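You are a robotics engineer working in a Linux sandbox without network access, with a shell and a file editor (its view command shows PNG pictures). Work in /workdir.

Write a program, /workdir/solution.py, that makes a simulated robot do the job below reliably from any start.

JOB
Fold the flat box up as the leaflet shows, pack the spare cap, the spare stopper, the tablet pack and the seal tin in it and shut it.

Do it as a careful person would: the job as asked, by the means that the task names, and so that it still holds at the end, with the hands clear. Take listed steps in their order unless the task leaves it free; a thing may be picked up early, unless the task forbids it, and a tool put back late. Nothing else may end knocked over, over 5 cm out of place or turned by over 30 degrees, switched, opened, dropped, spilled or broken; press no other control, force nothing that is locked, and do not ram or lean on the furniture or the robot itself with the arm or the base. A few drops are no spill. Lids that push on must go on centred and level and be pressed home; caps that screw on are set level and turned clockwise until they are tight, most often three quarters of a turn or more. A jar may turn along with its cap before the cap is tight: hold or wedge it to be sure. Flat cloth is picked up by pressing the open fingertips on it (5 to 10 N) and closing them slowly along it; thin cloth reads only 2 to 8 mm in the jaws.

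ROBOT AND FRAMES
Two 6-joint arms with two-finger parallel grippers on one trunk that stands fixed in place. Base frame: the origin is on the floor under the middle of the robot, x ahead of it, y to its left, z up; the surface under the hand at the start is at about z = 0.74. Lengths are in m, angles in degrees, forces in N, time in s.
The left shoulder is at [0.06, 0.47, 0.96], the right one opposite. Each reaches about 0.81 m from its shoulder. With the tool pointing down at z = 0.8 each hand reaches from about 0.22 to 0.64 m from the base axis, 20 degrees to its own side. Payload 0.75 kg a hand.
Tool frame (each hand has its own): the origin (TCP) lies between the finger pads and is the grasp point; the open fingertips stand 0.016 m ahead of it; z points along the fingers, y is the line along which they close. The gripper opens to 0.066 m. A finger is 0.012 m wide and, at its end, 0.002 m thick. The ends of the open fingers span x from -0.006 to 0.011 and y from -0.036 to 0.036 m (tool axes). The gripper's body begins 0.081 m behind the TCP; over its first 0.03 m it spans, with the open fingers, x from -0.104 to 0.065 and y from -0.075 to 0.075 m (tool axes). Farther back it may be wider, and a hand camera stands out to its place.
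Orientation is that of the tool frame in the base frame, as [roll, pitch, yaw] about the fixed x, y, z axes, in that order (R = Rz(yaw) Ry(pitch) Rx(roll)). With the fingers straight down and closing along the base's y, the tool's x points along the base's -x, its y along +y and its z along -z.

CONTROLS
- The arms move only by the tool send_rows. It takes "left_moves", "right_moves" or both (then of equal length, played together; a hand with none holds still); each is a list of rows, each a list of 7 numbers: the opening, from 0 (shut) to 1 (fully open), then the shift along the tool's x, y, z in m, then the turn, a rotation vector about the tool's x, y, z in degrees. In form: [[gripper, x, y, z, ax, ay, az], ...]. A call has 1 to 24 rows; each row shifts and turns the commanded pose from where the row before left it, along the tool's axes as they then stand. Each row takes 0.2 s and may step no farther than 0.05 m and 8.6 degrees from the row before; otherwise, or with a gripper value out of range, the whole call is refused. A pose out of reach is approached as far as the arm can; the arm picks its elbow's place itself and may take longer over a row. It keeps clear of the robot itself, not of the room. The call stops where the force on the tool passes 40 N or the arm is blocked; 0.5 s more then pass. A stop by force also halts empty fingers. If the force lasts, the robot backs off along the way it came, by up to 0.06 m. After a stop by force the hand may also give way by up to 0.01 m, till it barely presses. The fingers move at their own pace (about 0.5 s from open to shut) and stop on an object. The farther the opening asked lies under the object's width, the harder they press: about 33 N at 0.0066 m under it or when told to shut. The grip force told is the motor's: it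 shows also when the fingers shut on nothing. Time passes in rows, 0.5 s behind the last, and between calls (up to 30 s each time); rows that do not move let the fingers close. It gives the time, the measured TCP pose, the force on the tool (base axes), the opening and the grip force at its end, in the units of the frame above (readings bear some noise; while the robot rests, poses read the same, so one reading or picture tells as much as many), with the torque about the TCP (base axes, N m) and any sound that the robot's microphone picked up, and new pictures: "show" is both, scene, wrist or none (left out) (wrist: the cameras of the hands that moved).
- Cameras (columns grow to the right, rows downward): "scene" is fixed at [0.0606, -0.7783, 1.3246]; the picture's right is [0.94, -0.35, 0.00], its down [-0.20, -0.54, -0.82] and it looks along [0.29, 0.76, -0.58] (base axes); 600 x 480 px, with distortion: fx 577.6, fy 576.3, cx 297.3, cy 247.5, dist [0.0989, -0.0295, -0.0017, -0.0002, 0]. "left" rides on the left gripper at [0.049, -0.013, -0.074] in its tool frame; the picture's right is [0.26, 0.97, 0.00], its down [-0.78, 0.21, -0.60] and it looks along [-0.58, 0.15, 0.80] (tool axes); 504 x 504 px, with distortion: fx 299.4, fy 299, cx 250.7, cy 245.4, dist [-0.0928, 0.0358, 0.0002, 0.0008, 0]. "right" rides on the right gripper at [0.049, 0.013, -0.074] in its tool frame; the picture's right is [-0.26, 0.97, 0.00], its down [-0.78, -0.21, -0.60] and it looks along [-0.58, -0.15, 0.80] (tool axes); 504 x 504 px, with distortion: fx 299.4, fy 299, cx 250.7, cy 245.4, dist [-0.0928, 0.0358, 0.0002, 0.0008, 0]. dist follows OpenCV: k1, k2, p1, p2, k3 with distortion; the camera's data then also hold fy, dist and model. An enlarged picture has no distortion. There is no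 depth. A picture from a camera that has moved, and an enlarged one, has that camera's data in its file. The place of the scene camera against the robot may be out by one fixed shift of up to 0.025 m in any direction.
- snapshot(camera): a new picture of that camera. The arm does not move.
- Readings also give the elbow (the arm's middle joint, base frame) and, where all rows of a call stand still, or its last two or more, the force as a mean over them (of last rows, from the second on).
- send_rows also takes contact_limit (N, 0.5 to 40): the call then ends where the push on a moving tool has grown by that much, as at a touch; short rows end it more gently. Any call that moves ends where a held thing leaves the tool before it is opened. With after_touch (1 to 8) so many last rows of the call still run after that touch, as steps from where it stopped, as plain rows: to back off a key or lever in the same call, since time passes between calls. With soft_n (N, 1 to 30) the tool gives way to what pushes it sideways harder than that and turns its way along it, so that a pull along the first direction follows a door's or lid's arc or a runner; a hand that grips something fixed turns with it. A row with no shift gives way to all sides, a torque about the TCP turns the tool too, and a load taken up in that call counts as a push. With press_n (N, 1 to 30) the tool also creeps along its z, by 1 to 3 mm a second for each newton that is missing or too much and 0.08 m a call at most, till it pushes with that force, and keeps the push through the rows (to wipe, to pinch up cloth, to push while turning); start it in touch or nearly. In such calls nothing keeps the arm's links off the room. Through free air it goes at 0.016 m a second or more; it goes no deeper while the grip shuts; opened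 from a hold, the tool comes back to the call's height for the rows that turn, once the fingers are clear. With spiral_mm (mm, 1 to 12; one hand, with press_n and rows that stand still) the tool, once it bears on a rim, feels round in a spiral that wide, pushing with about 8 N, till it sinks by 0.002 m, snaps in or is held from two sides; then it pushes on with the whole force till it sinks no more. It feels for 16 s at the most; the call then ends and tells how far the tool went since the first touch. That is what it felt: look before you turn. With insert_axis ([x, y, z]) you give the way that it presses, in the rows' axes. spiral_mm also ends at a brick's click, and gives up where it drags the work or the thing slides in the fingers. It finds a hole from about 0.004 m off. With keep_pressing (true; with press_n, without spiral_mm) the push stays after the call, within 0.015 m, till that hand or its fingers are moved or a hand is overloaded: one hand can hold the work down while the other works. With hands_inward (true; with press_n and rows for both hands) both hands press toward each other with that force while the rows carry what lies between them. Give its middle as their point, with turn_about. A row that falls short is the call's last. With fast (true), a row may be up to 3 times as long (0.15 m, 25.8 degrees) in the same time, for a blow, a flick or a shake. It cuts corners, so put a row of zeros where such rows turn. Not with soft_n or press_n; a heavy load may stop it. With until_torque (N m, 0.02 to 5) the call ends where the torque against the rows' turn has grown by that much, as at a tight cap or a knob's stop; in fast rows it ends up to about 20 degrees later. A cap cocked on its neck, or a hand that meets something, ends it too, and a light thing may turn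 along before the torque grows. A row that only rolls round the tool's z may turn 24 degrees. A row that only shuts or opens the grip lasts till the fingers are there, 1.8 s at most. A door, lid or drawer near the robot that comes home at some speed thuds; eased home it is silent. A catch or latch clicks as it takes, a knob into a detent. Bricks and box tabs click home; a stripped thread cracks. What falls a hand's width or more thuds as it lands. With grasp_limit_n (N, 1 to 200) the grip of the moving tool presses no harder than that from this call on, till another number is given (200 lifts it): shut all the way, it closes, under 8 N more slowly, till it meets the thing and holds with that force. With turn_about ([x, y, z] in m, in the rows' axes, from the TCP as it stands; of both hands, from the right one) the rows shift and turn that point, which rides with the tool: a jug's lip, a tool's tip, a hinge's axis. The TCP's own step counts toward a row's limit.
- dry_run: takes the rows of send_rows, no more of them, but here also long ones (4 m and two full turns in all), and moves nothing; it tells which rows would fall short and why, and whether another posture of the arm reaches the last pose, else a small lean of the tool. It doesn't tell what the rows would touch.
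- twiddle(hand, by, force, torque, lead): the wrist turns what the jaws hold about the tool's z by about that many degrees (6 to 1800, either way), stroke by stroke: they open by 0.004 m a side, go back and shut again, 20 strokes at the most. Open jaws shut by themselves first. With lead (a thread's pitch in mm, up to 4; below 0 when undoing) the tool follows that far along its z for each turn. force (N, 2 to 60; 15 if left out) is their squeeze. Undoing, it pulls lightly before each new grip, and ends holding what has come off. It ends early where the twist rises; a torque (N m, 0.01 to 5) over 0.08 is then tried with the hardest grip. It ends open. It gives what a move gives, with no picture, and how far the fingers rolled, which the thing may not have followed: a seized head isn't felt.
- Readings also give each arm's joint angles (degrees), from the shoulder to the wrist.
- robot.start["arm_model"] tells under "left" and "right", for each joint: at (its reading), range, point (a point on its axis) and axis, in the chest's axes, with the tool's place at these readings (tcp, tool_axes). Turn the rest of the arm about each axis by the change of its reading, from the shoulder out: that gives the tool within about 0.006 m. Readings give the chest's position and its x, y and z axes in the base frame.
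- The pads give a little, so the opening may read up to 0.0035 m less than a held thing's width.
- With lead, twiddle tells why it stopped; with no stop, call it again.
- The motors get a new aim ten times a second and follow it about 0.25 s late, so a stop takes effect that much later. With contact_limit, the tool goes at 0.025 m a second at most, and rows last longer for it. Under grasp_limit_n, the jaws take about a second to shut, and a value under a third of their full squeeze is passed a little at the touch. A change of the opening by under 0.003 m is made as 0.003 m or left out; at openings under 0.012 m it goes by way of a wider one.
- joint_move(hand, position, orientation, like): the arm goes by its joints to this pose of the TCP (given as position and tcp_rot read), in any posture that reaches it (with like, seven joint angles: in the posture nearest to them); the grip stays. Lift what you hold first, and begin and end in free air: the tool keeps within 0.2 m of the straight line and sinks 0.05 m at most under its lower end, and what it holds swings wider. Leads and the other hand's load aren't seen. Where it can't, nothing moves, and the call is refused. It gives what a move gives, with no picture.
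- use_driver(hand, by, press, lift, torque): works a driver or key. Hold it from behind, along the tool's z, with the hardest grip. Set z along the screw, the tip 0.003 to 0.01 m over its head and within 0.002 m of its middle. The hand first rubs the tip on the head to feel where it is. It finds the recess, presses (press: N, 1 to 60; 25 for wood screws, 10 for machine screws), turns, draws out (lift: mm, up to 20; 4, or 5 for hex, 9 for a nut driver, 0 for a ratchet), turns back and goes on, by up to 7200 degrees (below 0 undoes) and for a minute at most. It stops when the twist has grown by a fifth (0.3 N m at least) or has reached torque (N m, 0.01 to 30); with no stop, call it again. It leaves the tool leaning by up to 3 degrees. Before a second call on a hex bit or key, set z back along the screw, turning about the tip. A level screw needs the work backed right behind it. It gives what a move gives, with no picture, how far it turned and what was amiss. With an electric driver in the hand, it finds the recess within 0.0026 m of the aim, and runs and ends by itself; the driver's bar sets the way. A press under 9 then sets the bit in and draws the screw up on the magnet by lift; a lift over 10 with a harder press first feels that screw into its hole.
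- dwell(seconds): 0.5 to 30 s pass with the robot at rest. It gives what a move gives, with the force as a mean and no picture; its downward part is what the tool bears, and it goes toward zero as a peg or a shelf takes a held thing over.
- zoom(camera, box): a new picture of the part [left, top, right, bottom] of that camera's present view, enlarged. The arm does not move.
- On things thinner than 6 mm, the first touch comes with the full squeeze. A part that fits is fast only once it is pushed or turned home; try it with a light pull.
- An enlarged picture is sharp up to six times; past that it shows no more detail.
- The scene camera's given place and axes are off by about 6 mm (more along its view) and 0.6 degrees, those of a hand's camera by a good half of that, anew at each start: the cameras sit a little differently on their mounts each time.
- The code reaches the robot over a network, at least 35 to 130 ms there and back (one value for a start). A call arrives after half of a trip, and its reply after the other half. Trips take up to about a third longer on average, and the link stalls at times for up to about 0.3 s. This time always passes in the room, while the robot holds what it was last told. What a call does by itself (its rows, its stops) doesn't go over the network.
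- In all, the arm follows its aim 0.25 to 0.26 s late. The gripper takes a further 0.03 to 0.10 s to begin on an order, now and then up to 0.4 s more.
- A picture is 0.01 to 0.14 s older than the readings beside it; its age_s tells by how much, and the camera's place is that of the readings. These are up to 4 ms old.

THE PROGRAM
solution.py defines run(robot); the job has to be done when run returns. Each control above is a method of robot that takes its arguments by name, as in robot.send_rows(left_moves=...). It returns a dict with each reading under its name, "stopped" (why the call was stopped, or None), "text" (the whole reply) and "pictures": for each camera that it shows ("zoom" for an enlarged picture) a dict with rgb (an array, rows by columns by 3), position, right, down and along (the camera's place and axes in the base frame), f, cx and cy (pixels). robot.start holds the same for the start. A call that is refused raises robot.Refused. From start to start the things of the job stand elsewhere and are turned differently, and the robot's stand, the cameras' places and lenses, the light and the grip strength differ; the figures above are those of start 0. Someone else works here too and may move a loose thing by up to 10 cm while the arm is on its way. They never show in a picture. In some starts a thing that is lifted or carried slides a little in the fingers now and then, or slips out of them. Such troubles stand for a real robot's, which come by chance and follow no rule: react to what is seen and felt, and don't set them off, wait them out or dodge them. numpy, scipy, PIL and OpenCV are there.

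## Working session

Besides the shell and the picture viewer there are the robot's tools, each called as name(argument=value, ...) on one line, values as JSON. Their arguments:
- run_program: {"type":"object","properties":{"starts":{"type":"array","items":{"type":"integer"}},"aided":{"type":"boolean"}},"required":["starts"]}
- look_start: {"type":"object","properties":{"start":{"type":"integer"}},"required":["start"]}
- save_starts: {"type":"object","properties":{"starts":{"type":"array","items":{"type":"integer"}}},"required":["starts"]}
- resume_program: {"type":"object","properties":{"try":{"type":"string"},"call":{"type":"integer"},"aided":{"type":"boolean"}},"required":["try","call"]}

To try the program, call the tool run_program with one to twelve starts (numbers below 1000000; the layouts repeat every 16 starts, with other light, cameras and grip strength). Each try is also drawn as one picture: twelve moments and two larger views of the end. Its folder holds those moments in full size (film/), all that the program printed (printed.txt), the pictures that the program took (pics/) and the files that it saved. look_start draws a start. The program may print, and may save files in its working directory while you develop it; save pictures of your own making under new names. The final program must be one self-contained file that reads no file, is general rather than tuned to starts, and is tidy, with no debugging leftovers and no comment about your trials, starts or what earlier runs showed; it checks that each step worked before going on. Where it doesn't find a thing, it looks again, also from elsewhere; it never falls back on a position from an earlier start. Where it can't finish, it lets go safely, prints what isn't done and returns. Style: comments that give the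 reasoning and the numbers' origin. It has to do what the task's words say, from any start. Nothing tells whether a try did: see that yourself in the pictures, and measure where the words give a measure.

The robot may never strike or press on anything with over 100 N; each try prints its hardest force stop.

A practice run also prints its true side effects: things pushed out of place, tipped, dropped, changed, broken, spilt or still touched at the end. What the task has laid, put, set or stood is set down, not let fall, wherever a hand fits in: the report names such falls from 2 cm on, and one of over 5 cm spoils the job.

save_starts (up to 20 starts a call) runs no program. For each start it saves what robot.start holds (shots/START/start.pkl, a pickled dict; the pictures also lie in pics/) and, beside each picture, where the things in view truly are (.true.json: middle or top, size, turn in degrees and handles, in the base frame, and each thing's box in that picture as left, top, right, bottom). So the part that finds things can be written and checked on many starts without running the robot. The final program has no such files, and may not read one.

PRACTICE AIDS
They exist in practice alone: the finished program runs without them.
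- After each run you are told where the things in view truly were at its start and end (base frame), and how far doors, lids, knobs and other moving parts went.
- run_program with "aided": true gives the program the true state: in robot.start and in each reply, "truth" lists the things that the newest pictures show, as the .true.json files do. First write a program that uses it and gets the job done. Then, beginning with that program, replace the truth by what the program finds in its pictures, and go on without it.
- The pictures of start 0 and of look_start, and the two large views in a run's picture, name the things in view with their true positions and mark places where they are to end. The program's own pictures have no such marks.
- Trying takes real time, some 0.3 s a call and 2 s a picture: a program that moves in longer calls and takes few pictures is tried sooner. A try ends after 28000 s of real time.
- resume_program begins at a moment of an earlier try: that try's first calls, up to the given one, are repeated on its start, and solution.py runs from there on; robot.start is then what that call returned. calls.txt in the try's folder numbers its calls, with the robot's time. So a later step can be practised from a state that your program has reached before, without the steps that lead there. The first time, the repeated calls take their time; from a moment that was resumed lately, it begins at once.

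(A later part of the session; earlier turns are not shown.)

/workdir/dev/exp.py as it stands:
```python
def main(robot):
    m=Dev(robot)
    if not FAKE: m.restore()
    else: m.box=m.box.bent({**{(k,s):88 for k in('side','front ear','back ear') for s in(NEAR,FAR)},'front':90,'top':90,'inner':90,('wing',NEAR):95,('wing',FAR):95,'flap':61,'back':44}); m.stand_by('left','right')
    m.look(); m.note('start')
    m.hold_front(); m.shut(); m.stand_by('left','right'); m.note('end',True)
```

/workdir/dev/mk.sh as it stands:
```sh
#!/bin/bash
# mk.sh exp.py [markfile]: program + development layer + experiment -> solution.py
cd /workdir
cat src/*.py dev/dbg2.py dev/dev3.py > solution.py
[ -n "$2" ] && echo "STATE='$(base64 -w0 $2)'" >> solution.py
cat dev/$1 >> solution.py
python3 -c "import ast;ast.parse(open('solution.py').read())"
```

```bash
cd /workdir; grep -n "def \|^class " src/f_fold.py
```

```text
12:class Crease:
15:    def __init__(self, box, hand, panel, along):
24:    def at(self, out, up):
27:    def turn(self, angle):
30:    def hand(self, lean_out, lean_side, roll):
37:class Pinch:
44:    def __init__(self, box, hand, panel, along, lean=0):
52:    def pose(self, tilt, g=SPAN, share=0.0, up=0.0, press=26, apart=SPAN, shove=0):
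58:    def keys(self):
62:class Push:
65:    def __init__(self, box, hand, panel, along, lean_out=8, lean_side=20, roll=1, g=SPAN):
70:    def tip(self, out, up, push=(0, 0, 0)):
73:    def pose(self, angle):
84:class Folder(Worker):
85:    def against(self, hand, poses, pace, share=0.7, **options):
91:    def pinch_up(self, hand, pinch, squeeze=19):
94:        def heights():
116:        def bent(angle, under, **more):
130:    def push_over(self, hand, push, top):
143:    def raise_panel(self, hand, panel, along, goal, spare, pin, lean=0, **how):
148:        def keys(box):
154:        def act():
169:    def peg(self, box, ear, angle, off=0, push=0):
184:    def base_pin(self, box, hand):
187:    def tray_keys(self, box):
194:    def fold_ear(self, ear, top=146):
211:    def on_inner(self, box, angles, g, lean, force=0, radius=33, off=1.5, finger=-1):
218:    def clamp(self, box, g, up, press=0):
224:    def on_top(self, box):
229:    def front_keys(self, box):
235:    def clamp_side(self):
244:    def roll_front(self):
263:    def draw_down(self):
284:    def land_on_top(self):
293:    def lock_front(self):
340:    def fold_front(self):
357:    def on_flap_edge(self, box, back, g, up=0):
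362:    def lift_lid(self, top=40):
375:    def under_lid(self, box, back, lid, under=14, off=0):
382:    def back_keys(self, box):
387:    def raise_back(self):
```

```bash
cd /workdir; sed -n 1,360p src/f_fold.py; cat /tmp/probe.txt; cat /tmp/body.txt; cat dev/ex.sh
```

```text
# --------------------------------------------------------------------------------------------------
# Folding.  A crease yields at about 14 degrees; bent farther and held for some seconds, it springs
# back to 0.58 of the angle.  So each panel is bent well past the angle that it is to keep.
# --------------------------------------------------------------------------------------------------
KEPT = 0.58
HOLD = 4.0
HOOKED = (52, 42, 65)           # where front wall, wall top and inner wall spring back to from their locked place


class Crease:
    """Axes at one place of a crease: `out` along the unbent panel, `up` off it, `side` along it toward the hand's side."""

    def __init__(self, box, hand, panel, along):
        parent, out, distance = CREASES[panel]
        self.origin = box.at(*(vec(*out) * distance + along * np.abs(out[::-1])), CARD / 2, parent)
        self.out, self.up = box.way(*out, 0, parent), box.way(0, 0, 1, parent)
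        self.axis = np.cross(self.out, self.up)
        self.side = self.axis * np.sign(self.axis @ box.way(0.01, 1)) * (1 if hand == "left" else -1)
        # The inner wall's tabs are not counted.
        self.width = (OUTLINES[panel] @ out).max() - distance - 3.1 * (panel == "inner")

    def at(self, out, up):
        return self.origin + out * self.out + up * self.up

    def turn(self, angle):
        return expm(rad(angle) * self.axis)

    def hand(self, lean_out, lean_side, roll):
        """Fingers that close across the crease; returns the axes and which finger (sign of y) is the outer one."""
        z = -(self.up + np.tan(rad(lean_side)) * self.side)
        R = self.turn(-lean_out) @ tool(z, np.cross(z, -roll * self.side))
        return R, np.sign(R[:, 1] @ self.out)


class Pinch:
    """Starts a fold in card that lies flat, where no finger gets under it.

    One fingertip presses on the card inside the crease, the other stands on the table against the panel's edge.
    Closing them while the hand rolls up lifts the edge by friction.
    """

    def __init__(self, box, hand, panel, along, lean=0):
        self.crease = c = Crease(Box(box.centre, box.yaw), hand, panel, along)
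        self.R, self.outer = c.hand(0, lean, -1)
        # The inner wall's bend is shared by two creases.
        self.peak = 43 if panel == "inner" else 30
        # The outer fingertip lands 4.5 mm off the edge.
        self.foot = c.at(c.width + 4.5 - SPAN, 5 * np.sin(rad(lean)) + CARD / 2)

    def pose(self, tilt, g=SPAN, share=0.0, up=0.0, press=26, apart=SPAN, shove=0):
        """The hand tilted about the inner fingertip; `share` of the press goes to the outer one."""
        R = self.crease.turn(tilt) @ self.R
        return Pose(self.foot + up * UP + R[:, 1] * self.outer * apart * share, R, g,
                    (0, self.outer * apart * (share - 0.5), TIP), -press * UP - shove * self.crease.out, press == 0)

    def keys(self):
        return [self.pose(-7, share=1, up=4.5), self.pose(2, up=80), self.pose(0.72 * self.peak - 3, apart=55)]


class Push:
    """Bends a panel whose edge stands off the table, with the pad of the outer one of the open fingers."""

    def __init__(self, box, hand, panel, along, lean_out=8, lean_side=20, roll=1, g=SPAN):
        self.crease, self.g, self.first = Crease(box, hand, panel, along), g, max(box.angles[panel], 0)
        self.R, self.outer = self.crease.hand(lean_out, lean_side, roll)
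        self.rest = 5 * np.sin(rad(lean_side))

    def tip(self, out, up, push=(0, 0, 0)):
        return Pose(self.crease.at(out, up + self.rest), self.R, self.g, (0, self.outer * self.g / 2, TIP), push)

    def pose(self, angle):
        """The fingertip hangs a little below the edge; the crease takes about 5 N there, and at first the finger
        also has to press inward, so that the edge does not slide off it."""
        c, a = self.crease, rad(angle)
        push = c.turn(angle) @ (5 * c.up - np.interp(angle, (30, 65), (6, 0)) * c.out)
        under = np.interp(angle, (30, 90), (np.clip(c.width * np.sin(rad(self.first)) - 4, 6, 12), 11))
        if angle < 90:
            return self.tip(c.width * np.cos(a) + 1, max(c.width * np.sin(a) - under, -3), push)
        return self.tip((c.width - under) * np.cos(a) + 1.5 * np.sin(a), (c.width - under) * np.sin(a) - 1.5 * np.cos(a), push)


class Folder(Worker):
    def against(self, hand, poses, pace, share=0.7, **options):
        """Moves one hand while the other, which pins the box, leans against its push."""
        held = self.arms[other(hand)].goal
        self.go(pace, **{hand: poses, other(hand): [held.but(push=held.push * UP - share * p.push * LEVEL) for p in poses]},
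                **options)

    def pinch_up(self, hand, pinch, squeeze=19):
        arm, c, pose, peak = self.arms[hand], pinch.crease, pinch.pose, pinch.peak

        def heights():
            return np.array([arm.point((0, s * pinch.outer * arm.width / 2, TIP))[2] for s in (-1, 1)])

        self.hover(hand, pose(2, up=80, press=0))
        self.move(hand, pose(2, up=12, press=0), 20, free=True)
        # Both tips have to bear, which they do only within a degree of tilt; so each is first touched down alone.
        self.move(hand, [pose(2, press=0), pose(2)], 5)
        floor = heights()
        self.move(hand, pose(-7, share=1, up=4.5, press=22), 3)
        floor[1] = heights()[1]
        level = deg((floor[1] - floor[0]) / SPAN)
        for _ in range(4):
            self.move(hand, pose(level, share=0.2), 2)
            off = heights() - floor
            if off[0] < 0.25 and off[1] < 0.6:
                break
            level -= deg((off[1] - off[0] - 0.2) / SPAN)
        self.move(hand, pose(level, 53, 0.1, apart=61), 50, grasp_limit_n=14)
        self.note(("squeezed", round(level, 1), _, floor - TABLE, self.reading[hand + "_finger_force"]))
        inside = arm.width - c.width
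        pinch.foot = pinch.foot + c.out * ((arm.point((0, -pinch.outer * arm.width / 2, TIP)) - pinch.foot) @ c.out)

        def bent(angle, under, **more):
            reach = vec(inside + c.width * np.cos(rad(angle)), c.width * np.sin(rad(angle)))
            return pose(level + deg(np.arctan2(reach[1], reach[0])), min(norm(reach) - under, SPAN), apart=norm(reach), **more)

        # The edge holds by friction up to about a degree for each newton of squeeze; the inner tip would slide
        # under so hard a squeeze, were the hand not shoved against it.
        self.move(hand, [bent(3, 10, shove=3.5), bent(7, 10, shove=7)], 50)
        self.move(hand, [bent(a, 13, shove=7, press=min(25 + a / 5, 28)) for a in np.arange(8, peak + 1, 1.5)],
                  50, rest=5, grasp_limit_n=squeeze)
        self.note(("peak", self.reading[hand + "_finger_force"]))
        self.move(hand, [bent(0.73 * peak, 8, press=22), bent(peak / 3, 0, press=14), bent(peak / 5, -7, press=8)], 4)
        clear = bent(peak / 5, -9, press=0)
        self.move(hand, [clear.but(4 * UP), clear.but(70 * UP + 5 * c.out)], 15)

    def push_over(self, hand, push, top):
        first, c = push.first, push.crease
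        start = push.pose(first)
        self.hover(hand, start.slack(8 * c.out + 80 * UP))
        self.move(hand, start.slack(8 * c.out + 4 * UP), 15, free=True)
        self.against(hand, [start.slack(), start.but(push=-7 * c.out if first < 30 else start.push)], 5)
        self.note("edge")
        self.against(hand, [push.pose(a) for a in np.linspace(first, top, int((top - first) / 12) + 2)], 4.5)
        self.wait(HOLD)
        self.note("held")
        self.against(hand, [push.pose(a).slack() for a in np.linspace(top, KEPT * top - 14, 5)], 8)
        self.lift_clear(hand)

    def raise_panel(self, hand, panel, along, goal, spare, pin, lean=0, **how):
        """Brings a panel from flat to `goal` degrees, or up to `spare` less."""
        top = goal / KEPT
        u, v = self.box.local(Crease(self.box, hand, panel, along).origin)[:2]

        def keys(box):
            pinch, push = Pinch(box, hand, panel, along, lean), Push(box, hand, panel, along, **how)
            starting = pinch.keys() if box.angles[panel] < 5 else []
            return [(hand, p) for p in starting + [push.pose(push.first).but(8 * push.crease.out), push.pose(top)]] + [
                (other(hand), self.holder(box, other(hand), *pin))]

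        def act():
            self.arrange(keys)
            if self.box.angles[panel] < 5:
                self.pinch_up(hand, Pinch(self.box, hand, panel, along, lean))
                self.box = self.box.bent({panel: 11})
            else:
                self.pin(other(hand), self.holder(self.box, other(hand), *pin))
                self.push_over(hand, Push(self.box, hand, panel, along, **how), top)
                self.lift_clear(other(hand))
                self.box = self.box.bent({panel: goal})

        self.until(lambda: self.box.angles[panel] > goal - spare, act, lambda: self.look(u, v, [panel]), 7)
        # The edge of its shadow can make a panel look farther bent than it ever was.
        self.box = self.box.bent({panel: min(self.box.angles[panel], goal + 3)})

    def peg(self, box, ear, angle, off=0, push=0):
        """The outer fingertip behind an ear at this angle, 40 mm from its crease.

        The hand leans so that only the tip touches, low down: pushed higher up, the side tips inward and the ear jams on
        the flat wall under it.
        """
        hand, s = HANDS[ear[0] == "back ear"], ear[1]
        side, c, a = self.arms[hand].side, Crease(box, hand, ear, s * 108), rad(angle)
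        z = -box.way(s * np.interp(angle, (50, 146), (0.07, -0.15)), 0.33 * side, 1)
        R, g = tool(z, np.cross(z, box.way(0, side))), np.interp(angle, (0, 50), (SPAN, 36))
        # The fingertip is 12 mm wide and 2 mm thick.
        off += CARD / 2 + 6 * abs(np.sin(a)) + 2 * max(-np.cos(a), 0)
        at = (0, np.sign(R[:, 1] @ box.way(s, 0)) * g / 2, TIP)
        return Pose(c.origin + c.turn(angle) @ (40 * c.out - off * c.up), R, g, at, push * c.turn(angle) @ c.up)

    def base_pin(self, box, hand):
        return self.holder(box, hand, 0, 5, 32, 12) if hand == "left" else self.holder(box, hand, 0, -30)

    def tray_keys(self, box):
        keys = [(h, self.base_pin(box, h)) for h in HANDS]
        for hand, name in zip(HANDS, ("front ear", "back ear")):
            keys += [(hand, self.peg(box, (name, s), a, 14).but(up * UP))
                     for s in (NEAR, FAR) for a, up in ((0, 60), (0, 0), (145, 0))]
        return keys + self.front_keys(box)

    def fold_ear(self, ear, top=146):
        """A finger sweeps round the ear's crease like a peg."""
        hand = HANDS[ear[0] == "back ear"]
        self.arrange(self.tray_keys)
        first, peg = self.box.angles[ear], lambda *a, **k: self.peg(self.box, ear, *a, **k)
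        self.pin(other(hand), self.base_pin(self.box, other(hand)), 18)
        self.hover(hand, peg(first, 14).but(60 * UP))
        self.move(hand, peg(first, 14), 15, free=True)
        self.move(hand, [peg(first + a, push=2.5) for a in (0, 12, 24, 36)], 7)
        self.note("begun")
        self.move(hand, [peg(a, push=2.5) for a in np.linspace(first + 36, top, 9)], 7)
        self.wait(HOLD)
        self.note("held")
        self.move(hand, [peg(a) for a in np.linspace(top, KEPT * top - 15, 5)], 10)
        self.lift_clear(*HANDS)
        self.box = self.box.bent({ear: KEPT * top})

    def on_inner(self, box, angles, g, lean, force=0, radius=33, off=1.5, finger=-1):
        """A left fingertip on the inner wall's outer face, for these angles of front wall, wall top and inner wall."""
        box = box.bent(zip(FRONT, angles))
        R = tool(-box.way(0, np.tan(rad(lean)), 1), box.way(0, 1))
        return Pose(box.at(38, 124 + radius, CARD / 2 - off, "inner"), R, g,
                    (0, finger * g / 2 - 1, TIP), box.way(0, 0, force, "inner"))

    def clamp(self, box, g, up, press=0):
        """The right hand's inner fingertip on the base at the foot of the near side, the other finger outside it."""
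        c = Crease(box, "right", ("side", NEAR), -12)
        R, outer = c.hand(-3, 20, 1)
        return Pose(c.at(-4.5, up + 3.2), R, g, (0, -outer * g / 2, TIP), -press * UP, press == 0)

    def on_top(self, box):
        """The shut right hand on the wall top, leaning away from the left one."""
        z = -box.way(-0.62, -0.3, 1)
        return self.either("right", Pose(box.at(-60, 69, 49), tool(z, np.cross(z, box.way(0, 1))), 0))

    def front_keys(self, box):
        pinch = Pinch(box, "left", "inner", 0)
        left = pinch.keys() + [self.on_inner(box, (0, 0, 0), 36, 48, radius=50, finger=1),
                               self.on_inner(box, (89, 75, 20), 36, 30, finger=1), self.on_inner(box, (90, 92, 60), 30, 0)]
        return [("left", p) for p in left] + [("right", self.clamp(box, 44, 0)), ("right", self.on_top(box))]

    def clamp_side(self):
        """Pins the box and holds the near side upright, so that its ear stops the front wall at 90 degrees."""
        tip, inward = lambda *a: self.clamp(self.box, *a), self.box.way(1, 0)
        self.hover("right", tip(44, 90).but(8 * inward))
        self.move("right", [tip(44, 45).but(8 * inward), tip(44, 8).but(2 * inward)], 15, free=True)
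        self.move("right", [tip(44, 0), tip(44, 0, 20)], 6)
        self.move("right", [tip(g, 0, 20) for g in (36, 28, 20, 12, 4, 0)], 8, grasp_limit_n=20)
        self.note("clamped")

    def roll_front(self):
        """The outer finger slides under the inner wall, raises the front wall and bends the wall top over."""
        outer = lambda angles, lean, force=0, **more: self.on_inner(self.box, angles, 36, lean, force, finger=1, **more)
        start = outer((0, 0, 0), 48, radius=51)
        self.hover("left", start.but(80 * UP))
        self.move("left", start.but(12 * UP), free=True)
        self.move("left", [start.but(3.5 * UP), outer((0, 0, 0), 48, radius=34).but(3.5 * UP)], 5)
        self.note("under")
        # The angles are those in which the three creases yield under a push on the inner wall.
        self.against("left", [outer(*step) for step in (
            ((3, 14, 8), 48, 2), ((12, 20, 12), 48, 3), ((25, 22, 13), 45, 3), ((40, 22, 13), 40, 3),
            ((55, 22, 13), 35, 3), ((70, 22, 13), 30, 3), ((88, 24, 14), 30, 4), ((89, 40, 17), 30, 6),
            ((89, 55, 18), 30, 6), ((89, 75, 20), 30, 6))], 6, 0.5)
        self.wait(2)
        self.note("rolled")
        self.against("left", [outer(angles, 30) for angles in ((85, 60, 15), (65, 48, 10), (45, 38, 6))], 10)
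        self.move("left", self.arms["left"].goal.but(self.box.way(0, 15, 30)))
        self.box = self.box.bent(zip(FRONT, (52, 43, 10)))

    def draw_down(self):
        """The fingers straddle the front wall and draw the inner wall down against it."""
        first, inner = [self.box.angles[k] for k in FRONT], lambda *a, **k: self.on_inner(self.box, *a, **k)
        if first[1] + first[2] < 80:
            start = inner(first, 36, 25, off=12)
            way = [inner(np.maximum(first, angles), *more) for angles, *more in (
                (first, 36, 25, 0), ((70, 55, 13), 40, 20, 3), ((88, 65, 17), 45, 15, 5),
                ((89, 75, 20), 45, 10, 6), ((89, 92, 28), 44, 6, 7))]
        else:
            # A wall that has been down before stands bent like a hook; the outer finger has to set it upright.
            start = inner(HOOKED, 52, 42, off=10)
            way = [inner((front, *HOOKED[1:]), g, lean).but(push=self.box.way(0, -force))
                   for front, g, lean, force in ((52, 42, 42, 0), (70, 39, 26, 3), (89, 39, 8, 4))]
        self.hover("left", start.but(45 * UP))
        self.move("left", start, 15, free=True)
        self.against("left", way, 5, 0.5, grasp_limit_n=12)
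        self.note("hooked")
        for angles, g in (((89, 92, 45), 37), ((90, 92, 60), 30)):
            self.against("left", [inner(angles, g, 0).but(push=self.box.way(0, 4, -8), lead=False)], 4, 0.6)
            self.note(angles)

    def land_on_top(self):
        """The box gives way to the left hand by some millimetres; that hand's outer finger tells where the wall now is."""
        left = self.arms["left"]
        shift = self.box.local(left.point((0, left.width / 2, TIP)))[1] - CREASES["front"][2] - CARD / 2
        top = self.on_top(self.box).but(self.box.way(0, np.clip(shift, -6, 6)))
        self.move("right", top.but(20 * UP), 20, free=True)
        self.move("right", top, 6)
        return top

    def lock_front(self):
        """The left hand pinches the two walls together, so lightly that the inner one can slide, and the right hand
        presses on the wall top till both tabs click.  If an ear is caught under the wall top, each round of pinching,
        pressing and easing works it a little farther."""
        left, right = self.arms["left"], self.arms["right"]
        pinch = Pose(self.box.at(38, 69, 17), left.goal.R, 0, push=-4 * UP, lead=False)
        self.against("left", [pinch.but(g=22), pinch], 50, grasp_limit_n=10)
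        self.note("pinched")
        held = right.goal.slack(g=44)
        self.move("right", held, 10)
        self.move("right", held.but(self.box.way(10, 0, 60)), 15)
        self.box, self.clicks = self.box.bent(zip(FRONT, (89, 80, 95))), 0
        self.hover("right", self.on_top(self.box).but(self.box.way(-60, -60, 60)))
        top = self.land_on_top()
        press = lambda force, rest=3: self.move("right", top.but(push=-force * UP, lead=False), 6, rest=rest)
        for turn in range(8):
            press(31 if turn else 28)
            # Both walls with an ear between them are 10 mm thick.  A gap means that a tab stands on the base, short
            # of its slot: it gets on only while the press is off.
            if 12.5 < left.width < 20:
                self.note("standing")
                press(1)
                self.grip("left", 0, 22)
                self.grip("left", 0, 12)
                self.note("eased")
                press(31)
            self.note(("pressed", self.clicks))
            if right.point()[2] < top.p[2] - 9:
                self.note("slid off")
                self.move("right", top.but(right.point() - top.p + 25 * UP), 10)
                top = self.land_on_top()
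                continue
            gaping = left.width > 12.5
            self.grip("left", 18)
            self.wait(1)
            self.note(("opened", self.clicks))
            if self.clicks > 1 or turn == 7:
                break
            press(8, 2)
            press(20, 0)
            self.grip("left", 0, 22 if gaping or turn % 3 == 1 else 14)
        # Opened wide, the fingers come free even of a wall that springs back.
        self.move("left", [pinch.slack(g=30), pinch.slack(self.box.way(0, 7), g=SPAN)], 12)
        self.move("right", top.but(30 * UP), 10)
        self.lift_clear(*HANDS)
        self.box = self.box.bent(LATCHED if self.clicks > 1 else zip(FRONT, HOOKED))

    def fold_front(self):
        self.arrange(self.front_keys)
        front, top = self.box.angles["front"], self.box.angles["top"]
        # A fingertip gets under an edge that stands 3 mm high.  Each further pinch would weaken the inner wall's crease.
        if front < 25 and self.box.at(0, 165, 0, "inner")[2] < TABLE + 3.3:
            self.pinch_up("left", Pinch(self.box, "left", "inner", 0), 16)
            self.box = self.box.bent({"top": 10, "inner": 6})
            return
        self.clamp_side()
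        if front + top < 60:
            self.roll_front()
            self.look(0, 100, FRONT, ["left"])
            if self.box.angles["front"] < 30:
                raise Trouble("the finger missed the front wall")
        self.draw_down()
        self.lock_front()

    def on_flap_edge(self, box, back, g, up=0):
        box = box.bent({"back": 0.8 * back, "lid": 0.25 * back})
        R = tool(box.way(0, 1, -0.15, "flap"), box.way(0, 0, 1, "flap"))
        return Pose(box.at(0, -277 - up, CARD / 2, "flap"), R, g)
def show(t):
    a=j.arms['left']; b=j.tbox(); f=lambda v:','.join(f'{x:.1f}' for x in v)
    tips=sorted([b.local(a.point((0,s*a.width/2,TIP))) for s in(-1,1)],key=lambda p:p[1])
    log(t,'ang',f([b.angles[k] for k in FRONT]),'box',f(b.centre),'tips',f(tips[0]),'|',f(tips[1]),f'w {a.width:.1f} f',j.reading['left_finger_force'],'F',f(b.frame()[0].T@a.force))
j.take(robot.start); show('now')
def show(t):
    a=j.arms['left']; b=j.tbox(); f=lambda v:','.join(f'{x:.1f}' for x in v)
    tips=sorted([b.local(a.point((0,s*a.width/2,TIP))) for s in(-1,1)],key=lambda p:p[1])
    log(t,'ang',f([b.angles[k] for k in FRONT]),'box',f(b.centre),'tips',f(tips[0]),'|',f(tips[1]),f'w {a.width:.1f} f',j.reading['left_finger_force'],'F',f(b.frame()[0].T@a.force))
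j.take(robot.start); show('now')
hand='left'; pinch=Pinch(j.box,hand,'inner',0); arm,c,pose,peak=j.arms[hand],pinch.crease,pinch.pose,pinch.peak; level=-2.6
inside = arm.width - c.width
def bent(angle, under, **more):
    reach = vec(inside + c.width * np.cos(rad(angle)), c.width * np.sin(rad(angle)))
    return pose(level + deg(np.arctan2(reach[1], reach[0])), min(norm(reach) - under, SPAN), apart=norm(reach), **more)
pinch.foot = pinch.foot + c.out * 1.3
j.move(hand, [bent(3, 10, shove=3.5), bent(7, 10, shove=7)], 50)
j.move(hand, [bent(a, 13, shove=7, press=min(25 + a / 5, 28)) for a in np.arange(8, peak + 1, 1.5)], 50, rest=5, grasp_limit_n=19); show('peak')
j.move(hand, [bent(0.73 * peak, 8, press=22), bent(peak / 3, 0, press=14), bent(peak / 5, -7, press=8)], 4)
clear = bent(peak / 5, -9, press=0)
j.move(hand, [clear.but(4 * UP), clear.but(70 * UP + 5 * c.out)], 15); j.wait(3); show('set')
#!/bin/bash
# ex.sh run mark-or-call  < body of main(j): experiment from any note of a run
cd /workdir; m=runs/$1/mark_$2.pkl
[ -f $m ] || { m=/tmp/mark.pkl; python3 -c "import pickle;open('$m','wb').write(pickle.load(open('runs/$1/marks.pkl','rb'))[$2])"; }
{ echo "MAXSTOPS=${MAXSTOPS:-0}"; echo "def main(robot):"; echo "    j=self=Dev(robot); j.restore(base64.b64decode(STATE))"; sed 's/^/    /'; } > dev/x_go.py
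dev/mk.sh x_go.py $m; python3 -c "import pickle;print('resume $1 call',pickle.load(open('$m','rb'))[0])"
```

```bash
cd /workdir; ls -dt runs/*start128 | head; for d in $(ls -dt runs/*start128 | head -4); do echo == $d; tail -n 30 $d/log.txt | cut -c1-220; done; sed -n 1,200p dev/check.py 2>/dev/null | head -5; cat dev/mk.sh
```

```text
runs/086_start128
runs/085_start128
runs/084_start128
runs/083_start128
== runs/086_start128
now ang -0.0,0.5,0.0 box 390.4,42.5,740.0 tips -1.3,104.7,2.4 | -0.1,164.0,0.4 w 59.4 f 14.5 F 1.5,-0.1,23.9
peak ang -0.0,0.5,-0.2 box 390.4,41.5,740.0 tips -0.8,107.2,2.9 | -0.6,144.3,21.7 w 41.6 f 0.0 F -5.6,11.5,24.1
set ang -0.0,0.5,-0.2 box 391.4,38.5,740.0 tips 1.2,107.3,76.6 | 1.4,173.2,80.9 w 66.0 f 0.1 F 3.2,-1.2,-5.1
== runs/085_start128
now ang -0.0,0.5,0.0 box 390.4,42.5,740.0 tips -1.3,104.7,2.4 | -0.1,164.0,0.4 w 59.4 f 14.5 F 1.5,-0.1,23.9
q [-37.2  37.5  94.8  -8.4  45.9 153.9] aim [-37.5  40.3  89.1  -9.4  48.8 154.2]
3 ang -0.0,1.5,1.2 box 390.4,42.5,740.0 tips -1.6,104.7,2.4 | -0.4,163.8,2.2 w 59.1 f 13.9 F -3.4,4.8,21.1
7 ang -0.1,3.2,3.0 box 390.4,42.5,740.0 tips -1.6,104.6,2.4 | -0.3,163.6,4.8 w 59.1 f 13.5 F -5.9,10.1,24.4
9.5 ang -0.1,4.5,4.5 box 390.4,42.5,740.0 tips -1.5,104.7,2.4 | -0.4,163.3,6.8 w 58.7 f 16.8 F -6.4,10.6,24.6
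12.5 ang -0.1,5.9,5.8 box 390.4,42.5,740.0 tips -1.5,104.6,2.5 | -0.3,162.9,8.9 w 58.7 f 16.3 F -6.5,10.4,24.4
15.5 ang -0.1,7.2,7.2 box 390.4,42.5,740.0 tips -1.4,104.7,2.6 | -0.3,162.5,11.1 w 58.4 f 15.5 F -6.9,11.6,27.4
18.5 ang -0.1,8.5,8.7 box 390.4,42.5,740.0 tips -1.5,104.7,2.8 | -0.3,162.1,13.3 w 58.4 f 15.2 F -7.7,13.5,28.4
21.5 ang -0.1,9.9,10.2 box 390.4,42.5,740.0 tips -1.3,104.6,2.8 | -0.2,161.3,15.5 w 58.1 f 14.8 F -5.6,11.0,26.9
27.5 ang -0.1,12.6,13.1 box 390.4,42.5,740.0 tips -1.1,104.5,2.8 | 0.1,159.5,19.3 w 57.4 f 16.6 F -10.0,14.0,28.1
33.5 ang -0.0,0.5,-0.1 box 390.4,41.5,740.0 tips -0.0,107.8,2.9 | -0.1,147.7,17.8 w 42.6 f 0.1 F -5.3,9.5,23.6
== runs/084_start128
211 held | sideN=75 frontEN=151 | d 0,-0 0 | l -72,37,24 e -4,-4,-0 F -6,4,3 w37 r 1,-31,7 e 1,-1,0 F -0,-2,15 w30
218 LOOK [399.9  26.8] -11.0 frontEN=86
225 begun | frontEN=87 sideF=81 frontEF=42 | d 0,-0 0 | l 73,101,19 e -3,-5,-3 F 14,-3,-6 w45 r -0,-30,6 e -0,0,0 F -2,-2,17 w31
227 held | sideF=73 frontEF=147 | d 0,-0 0 | l 71,39,25 e 3,-2,2 F -6,5,4 w37 r -0,-30,6 e -0,0,0 F -1,-1,16 w31
234 LOOK [399.   25.9] -11.2 frontEF=85
241 begun | sideN=80 frontEF=85 | d 1,1 0 | l 1,4,5 e 1,-1,-0 F 2,-2,18 w12 r -74,-105,24 e 4,2,1 F -4,-7,2 w52
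243 held | sideN=73 | d 1,1 0 | l 1,4,5 e 1,-1,-0 F 0,-1,16 w12 r -75,-39,25 e -5,3,-0 F -4,-8,2 w37
249 LOOK [399.9  26.4] -11.3 backEN=90
256 begun | backEN=90 sideF=82 backEF=40 | d 0,0 0 | l 1,5,5 e 1,0,-1 F 3,-1,18 w12 r 73,-102,23 e -4,4,-0 F 6,6,-6 w46
258 held | sideF=72 backEF=151 | d 0,0 0 | l 1,5,5 e 1,0,-1 F 1,-1,17 w12 r 76,-42,27 e 6,-1,2 F -6,-9,2 w37
265 LOOK [398.9  26.2] -11.2 frontEF=90(85) backEF=87
MARK ears 265
== front
271 ('squeezed', np.float64(-2.6), 0, array([ 2.4, -0.6]), 13.5) | backEF=88 | d 0,1 0 | l -1,111,2 e -1,1,-1 F -3,2,24 w60
274 ('peak', 0.0) | inner=4 | d 0,0 0 | l -0,100,-0 e -0,-5,-3 F -6,11,25 w41
280 LOOK [400.4  23.9] -11.2 front=1 top=2 inner=1(4)
285 clamped | sideN=92 | d -3,-3 0 | r -95,-14,6 e -8,-2,1 F -4,-7,22 w2
288 under |  | d -3,-2 0 | l 40,161,3 e 2,3,-0 F -6,2,4 w36 r -94,-14,6 e -7,-2,1 F -2,-4,24 w2
291 rolled | front=90 top=68 inner=27 frontEN=90 sideF=86 frontEF=110 | d -3,-3 0 | l 38,35,47 e -0,-0,1 F -4,3,11 w36 r -94,-14,5 e -7,-2,1 F -1,-2,26 w2
295 LOOK [397.   20.7] -11.1 front=48 top=39(36) inner=9(12) sideN=73(92)
298 hooked | inner=64 frontEF=93 | d 1,2 0 | l 40,45,27 e 2,6,-3 F -9,4,6 w46 r -91,-9,5 e -7,-1,0 F -2,-1,23 w2
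299 (89, 92, 45) | front=87 top=79 inner=67 sideF=88 frontEF=89 | d 1,2 0 | l 40,51,21 e 2,7,-0 F -10,4,5 w38 r -91,-9,5 e -7,-1,0 F -2,2,22 w2
300 (90, 92, 60) | inner=74 | d 1,3 0 | l 39,54,18 e 1,4,2 F -2,-1,7 w30 r -91,-9,5 e -7,-1,0 F -2,-0,22 w2
301 pinched | top=77 inner=90 | d 1,3 1 | l 38,71,15 e 0,2,-2 F 8,-4,4 w17 r -91,-9,5 e -7,-1,0 F -1,-5,20 w2
   SOUND 308 heard click, click
308 ('pressed', 2) | front=90 top=80 inner=101 sideN=89 | d -0,-1 1 | l 37,70,15 e -1,1,-2 F -2,2,0 w9 r -61,67,49 e -1,1,-0 F 3,17,28 w0
310 ('opened', 2) | top=90 inner=89 | d -1,-1 1 | l 36,69,15 e -2,-0,-2 F 1,-0,-0 w18 r -61,66,47 e -1,-0,-2 F 2,11,26 w0
317 LOOK [394.7  19.8] -10.3 front=90 top=88(91) inner=94(88)
322 LOOK [394.3  17.7] -10.5 
MARK front 322
== runs/083_start128

# ---- development only: clearances
from scipy.spatial import cKDTree
def _blk(a,b,step=7):
    # a,b: (x0,x1,y0,y1,z) sections
#!/bin/bash
# mk.sh exp.py [markfile]: program + development layer + experiment -> solution.py
cd /workdir
cat src/*.py dev/dbg2.py dev/dev3.py > solution.py
[ -n "$2" ] && echo "STATE='$(base64 -w0 $2)'" >> solution.py
cat dev/$1 >> solution.py
python3 -c "import ast;ast.parse(open('solution.py').read())"tail: cannot open 'runs/083_start128/log.txt' for reading: No such file or directory
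```

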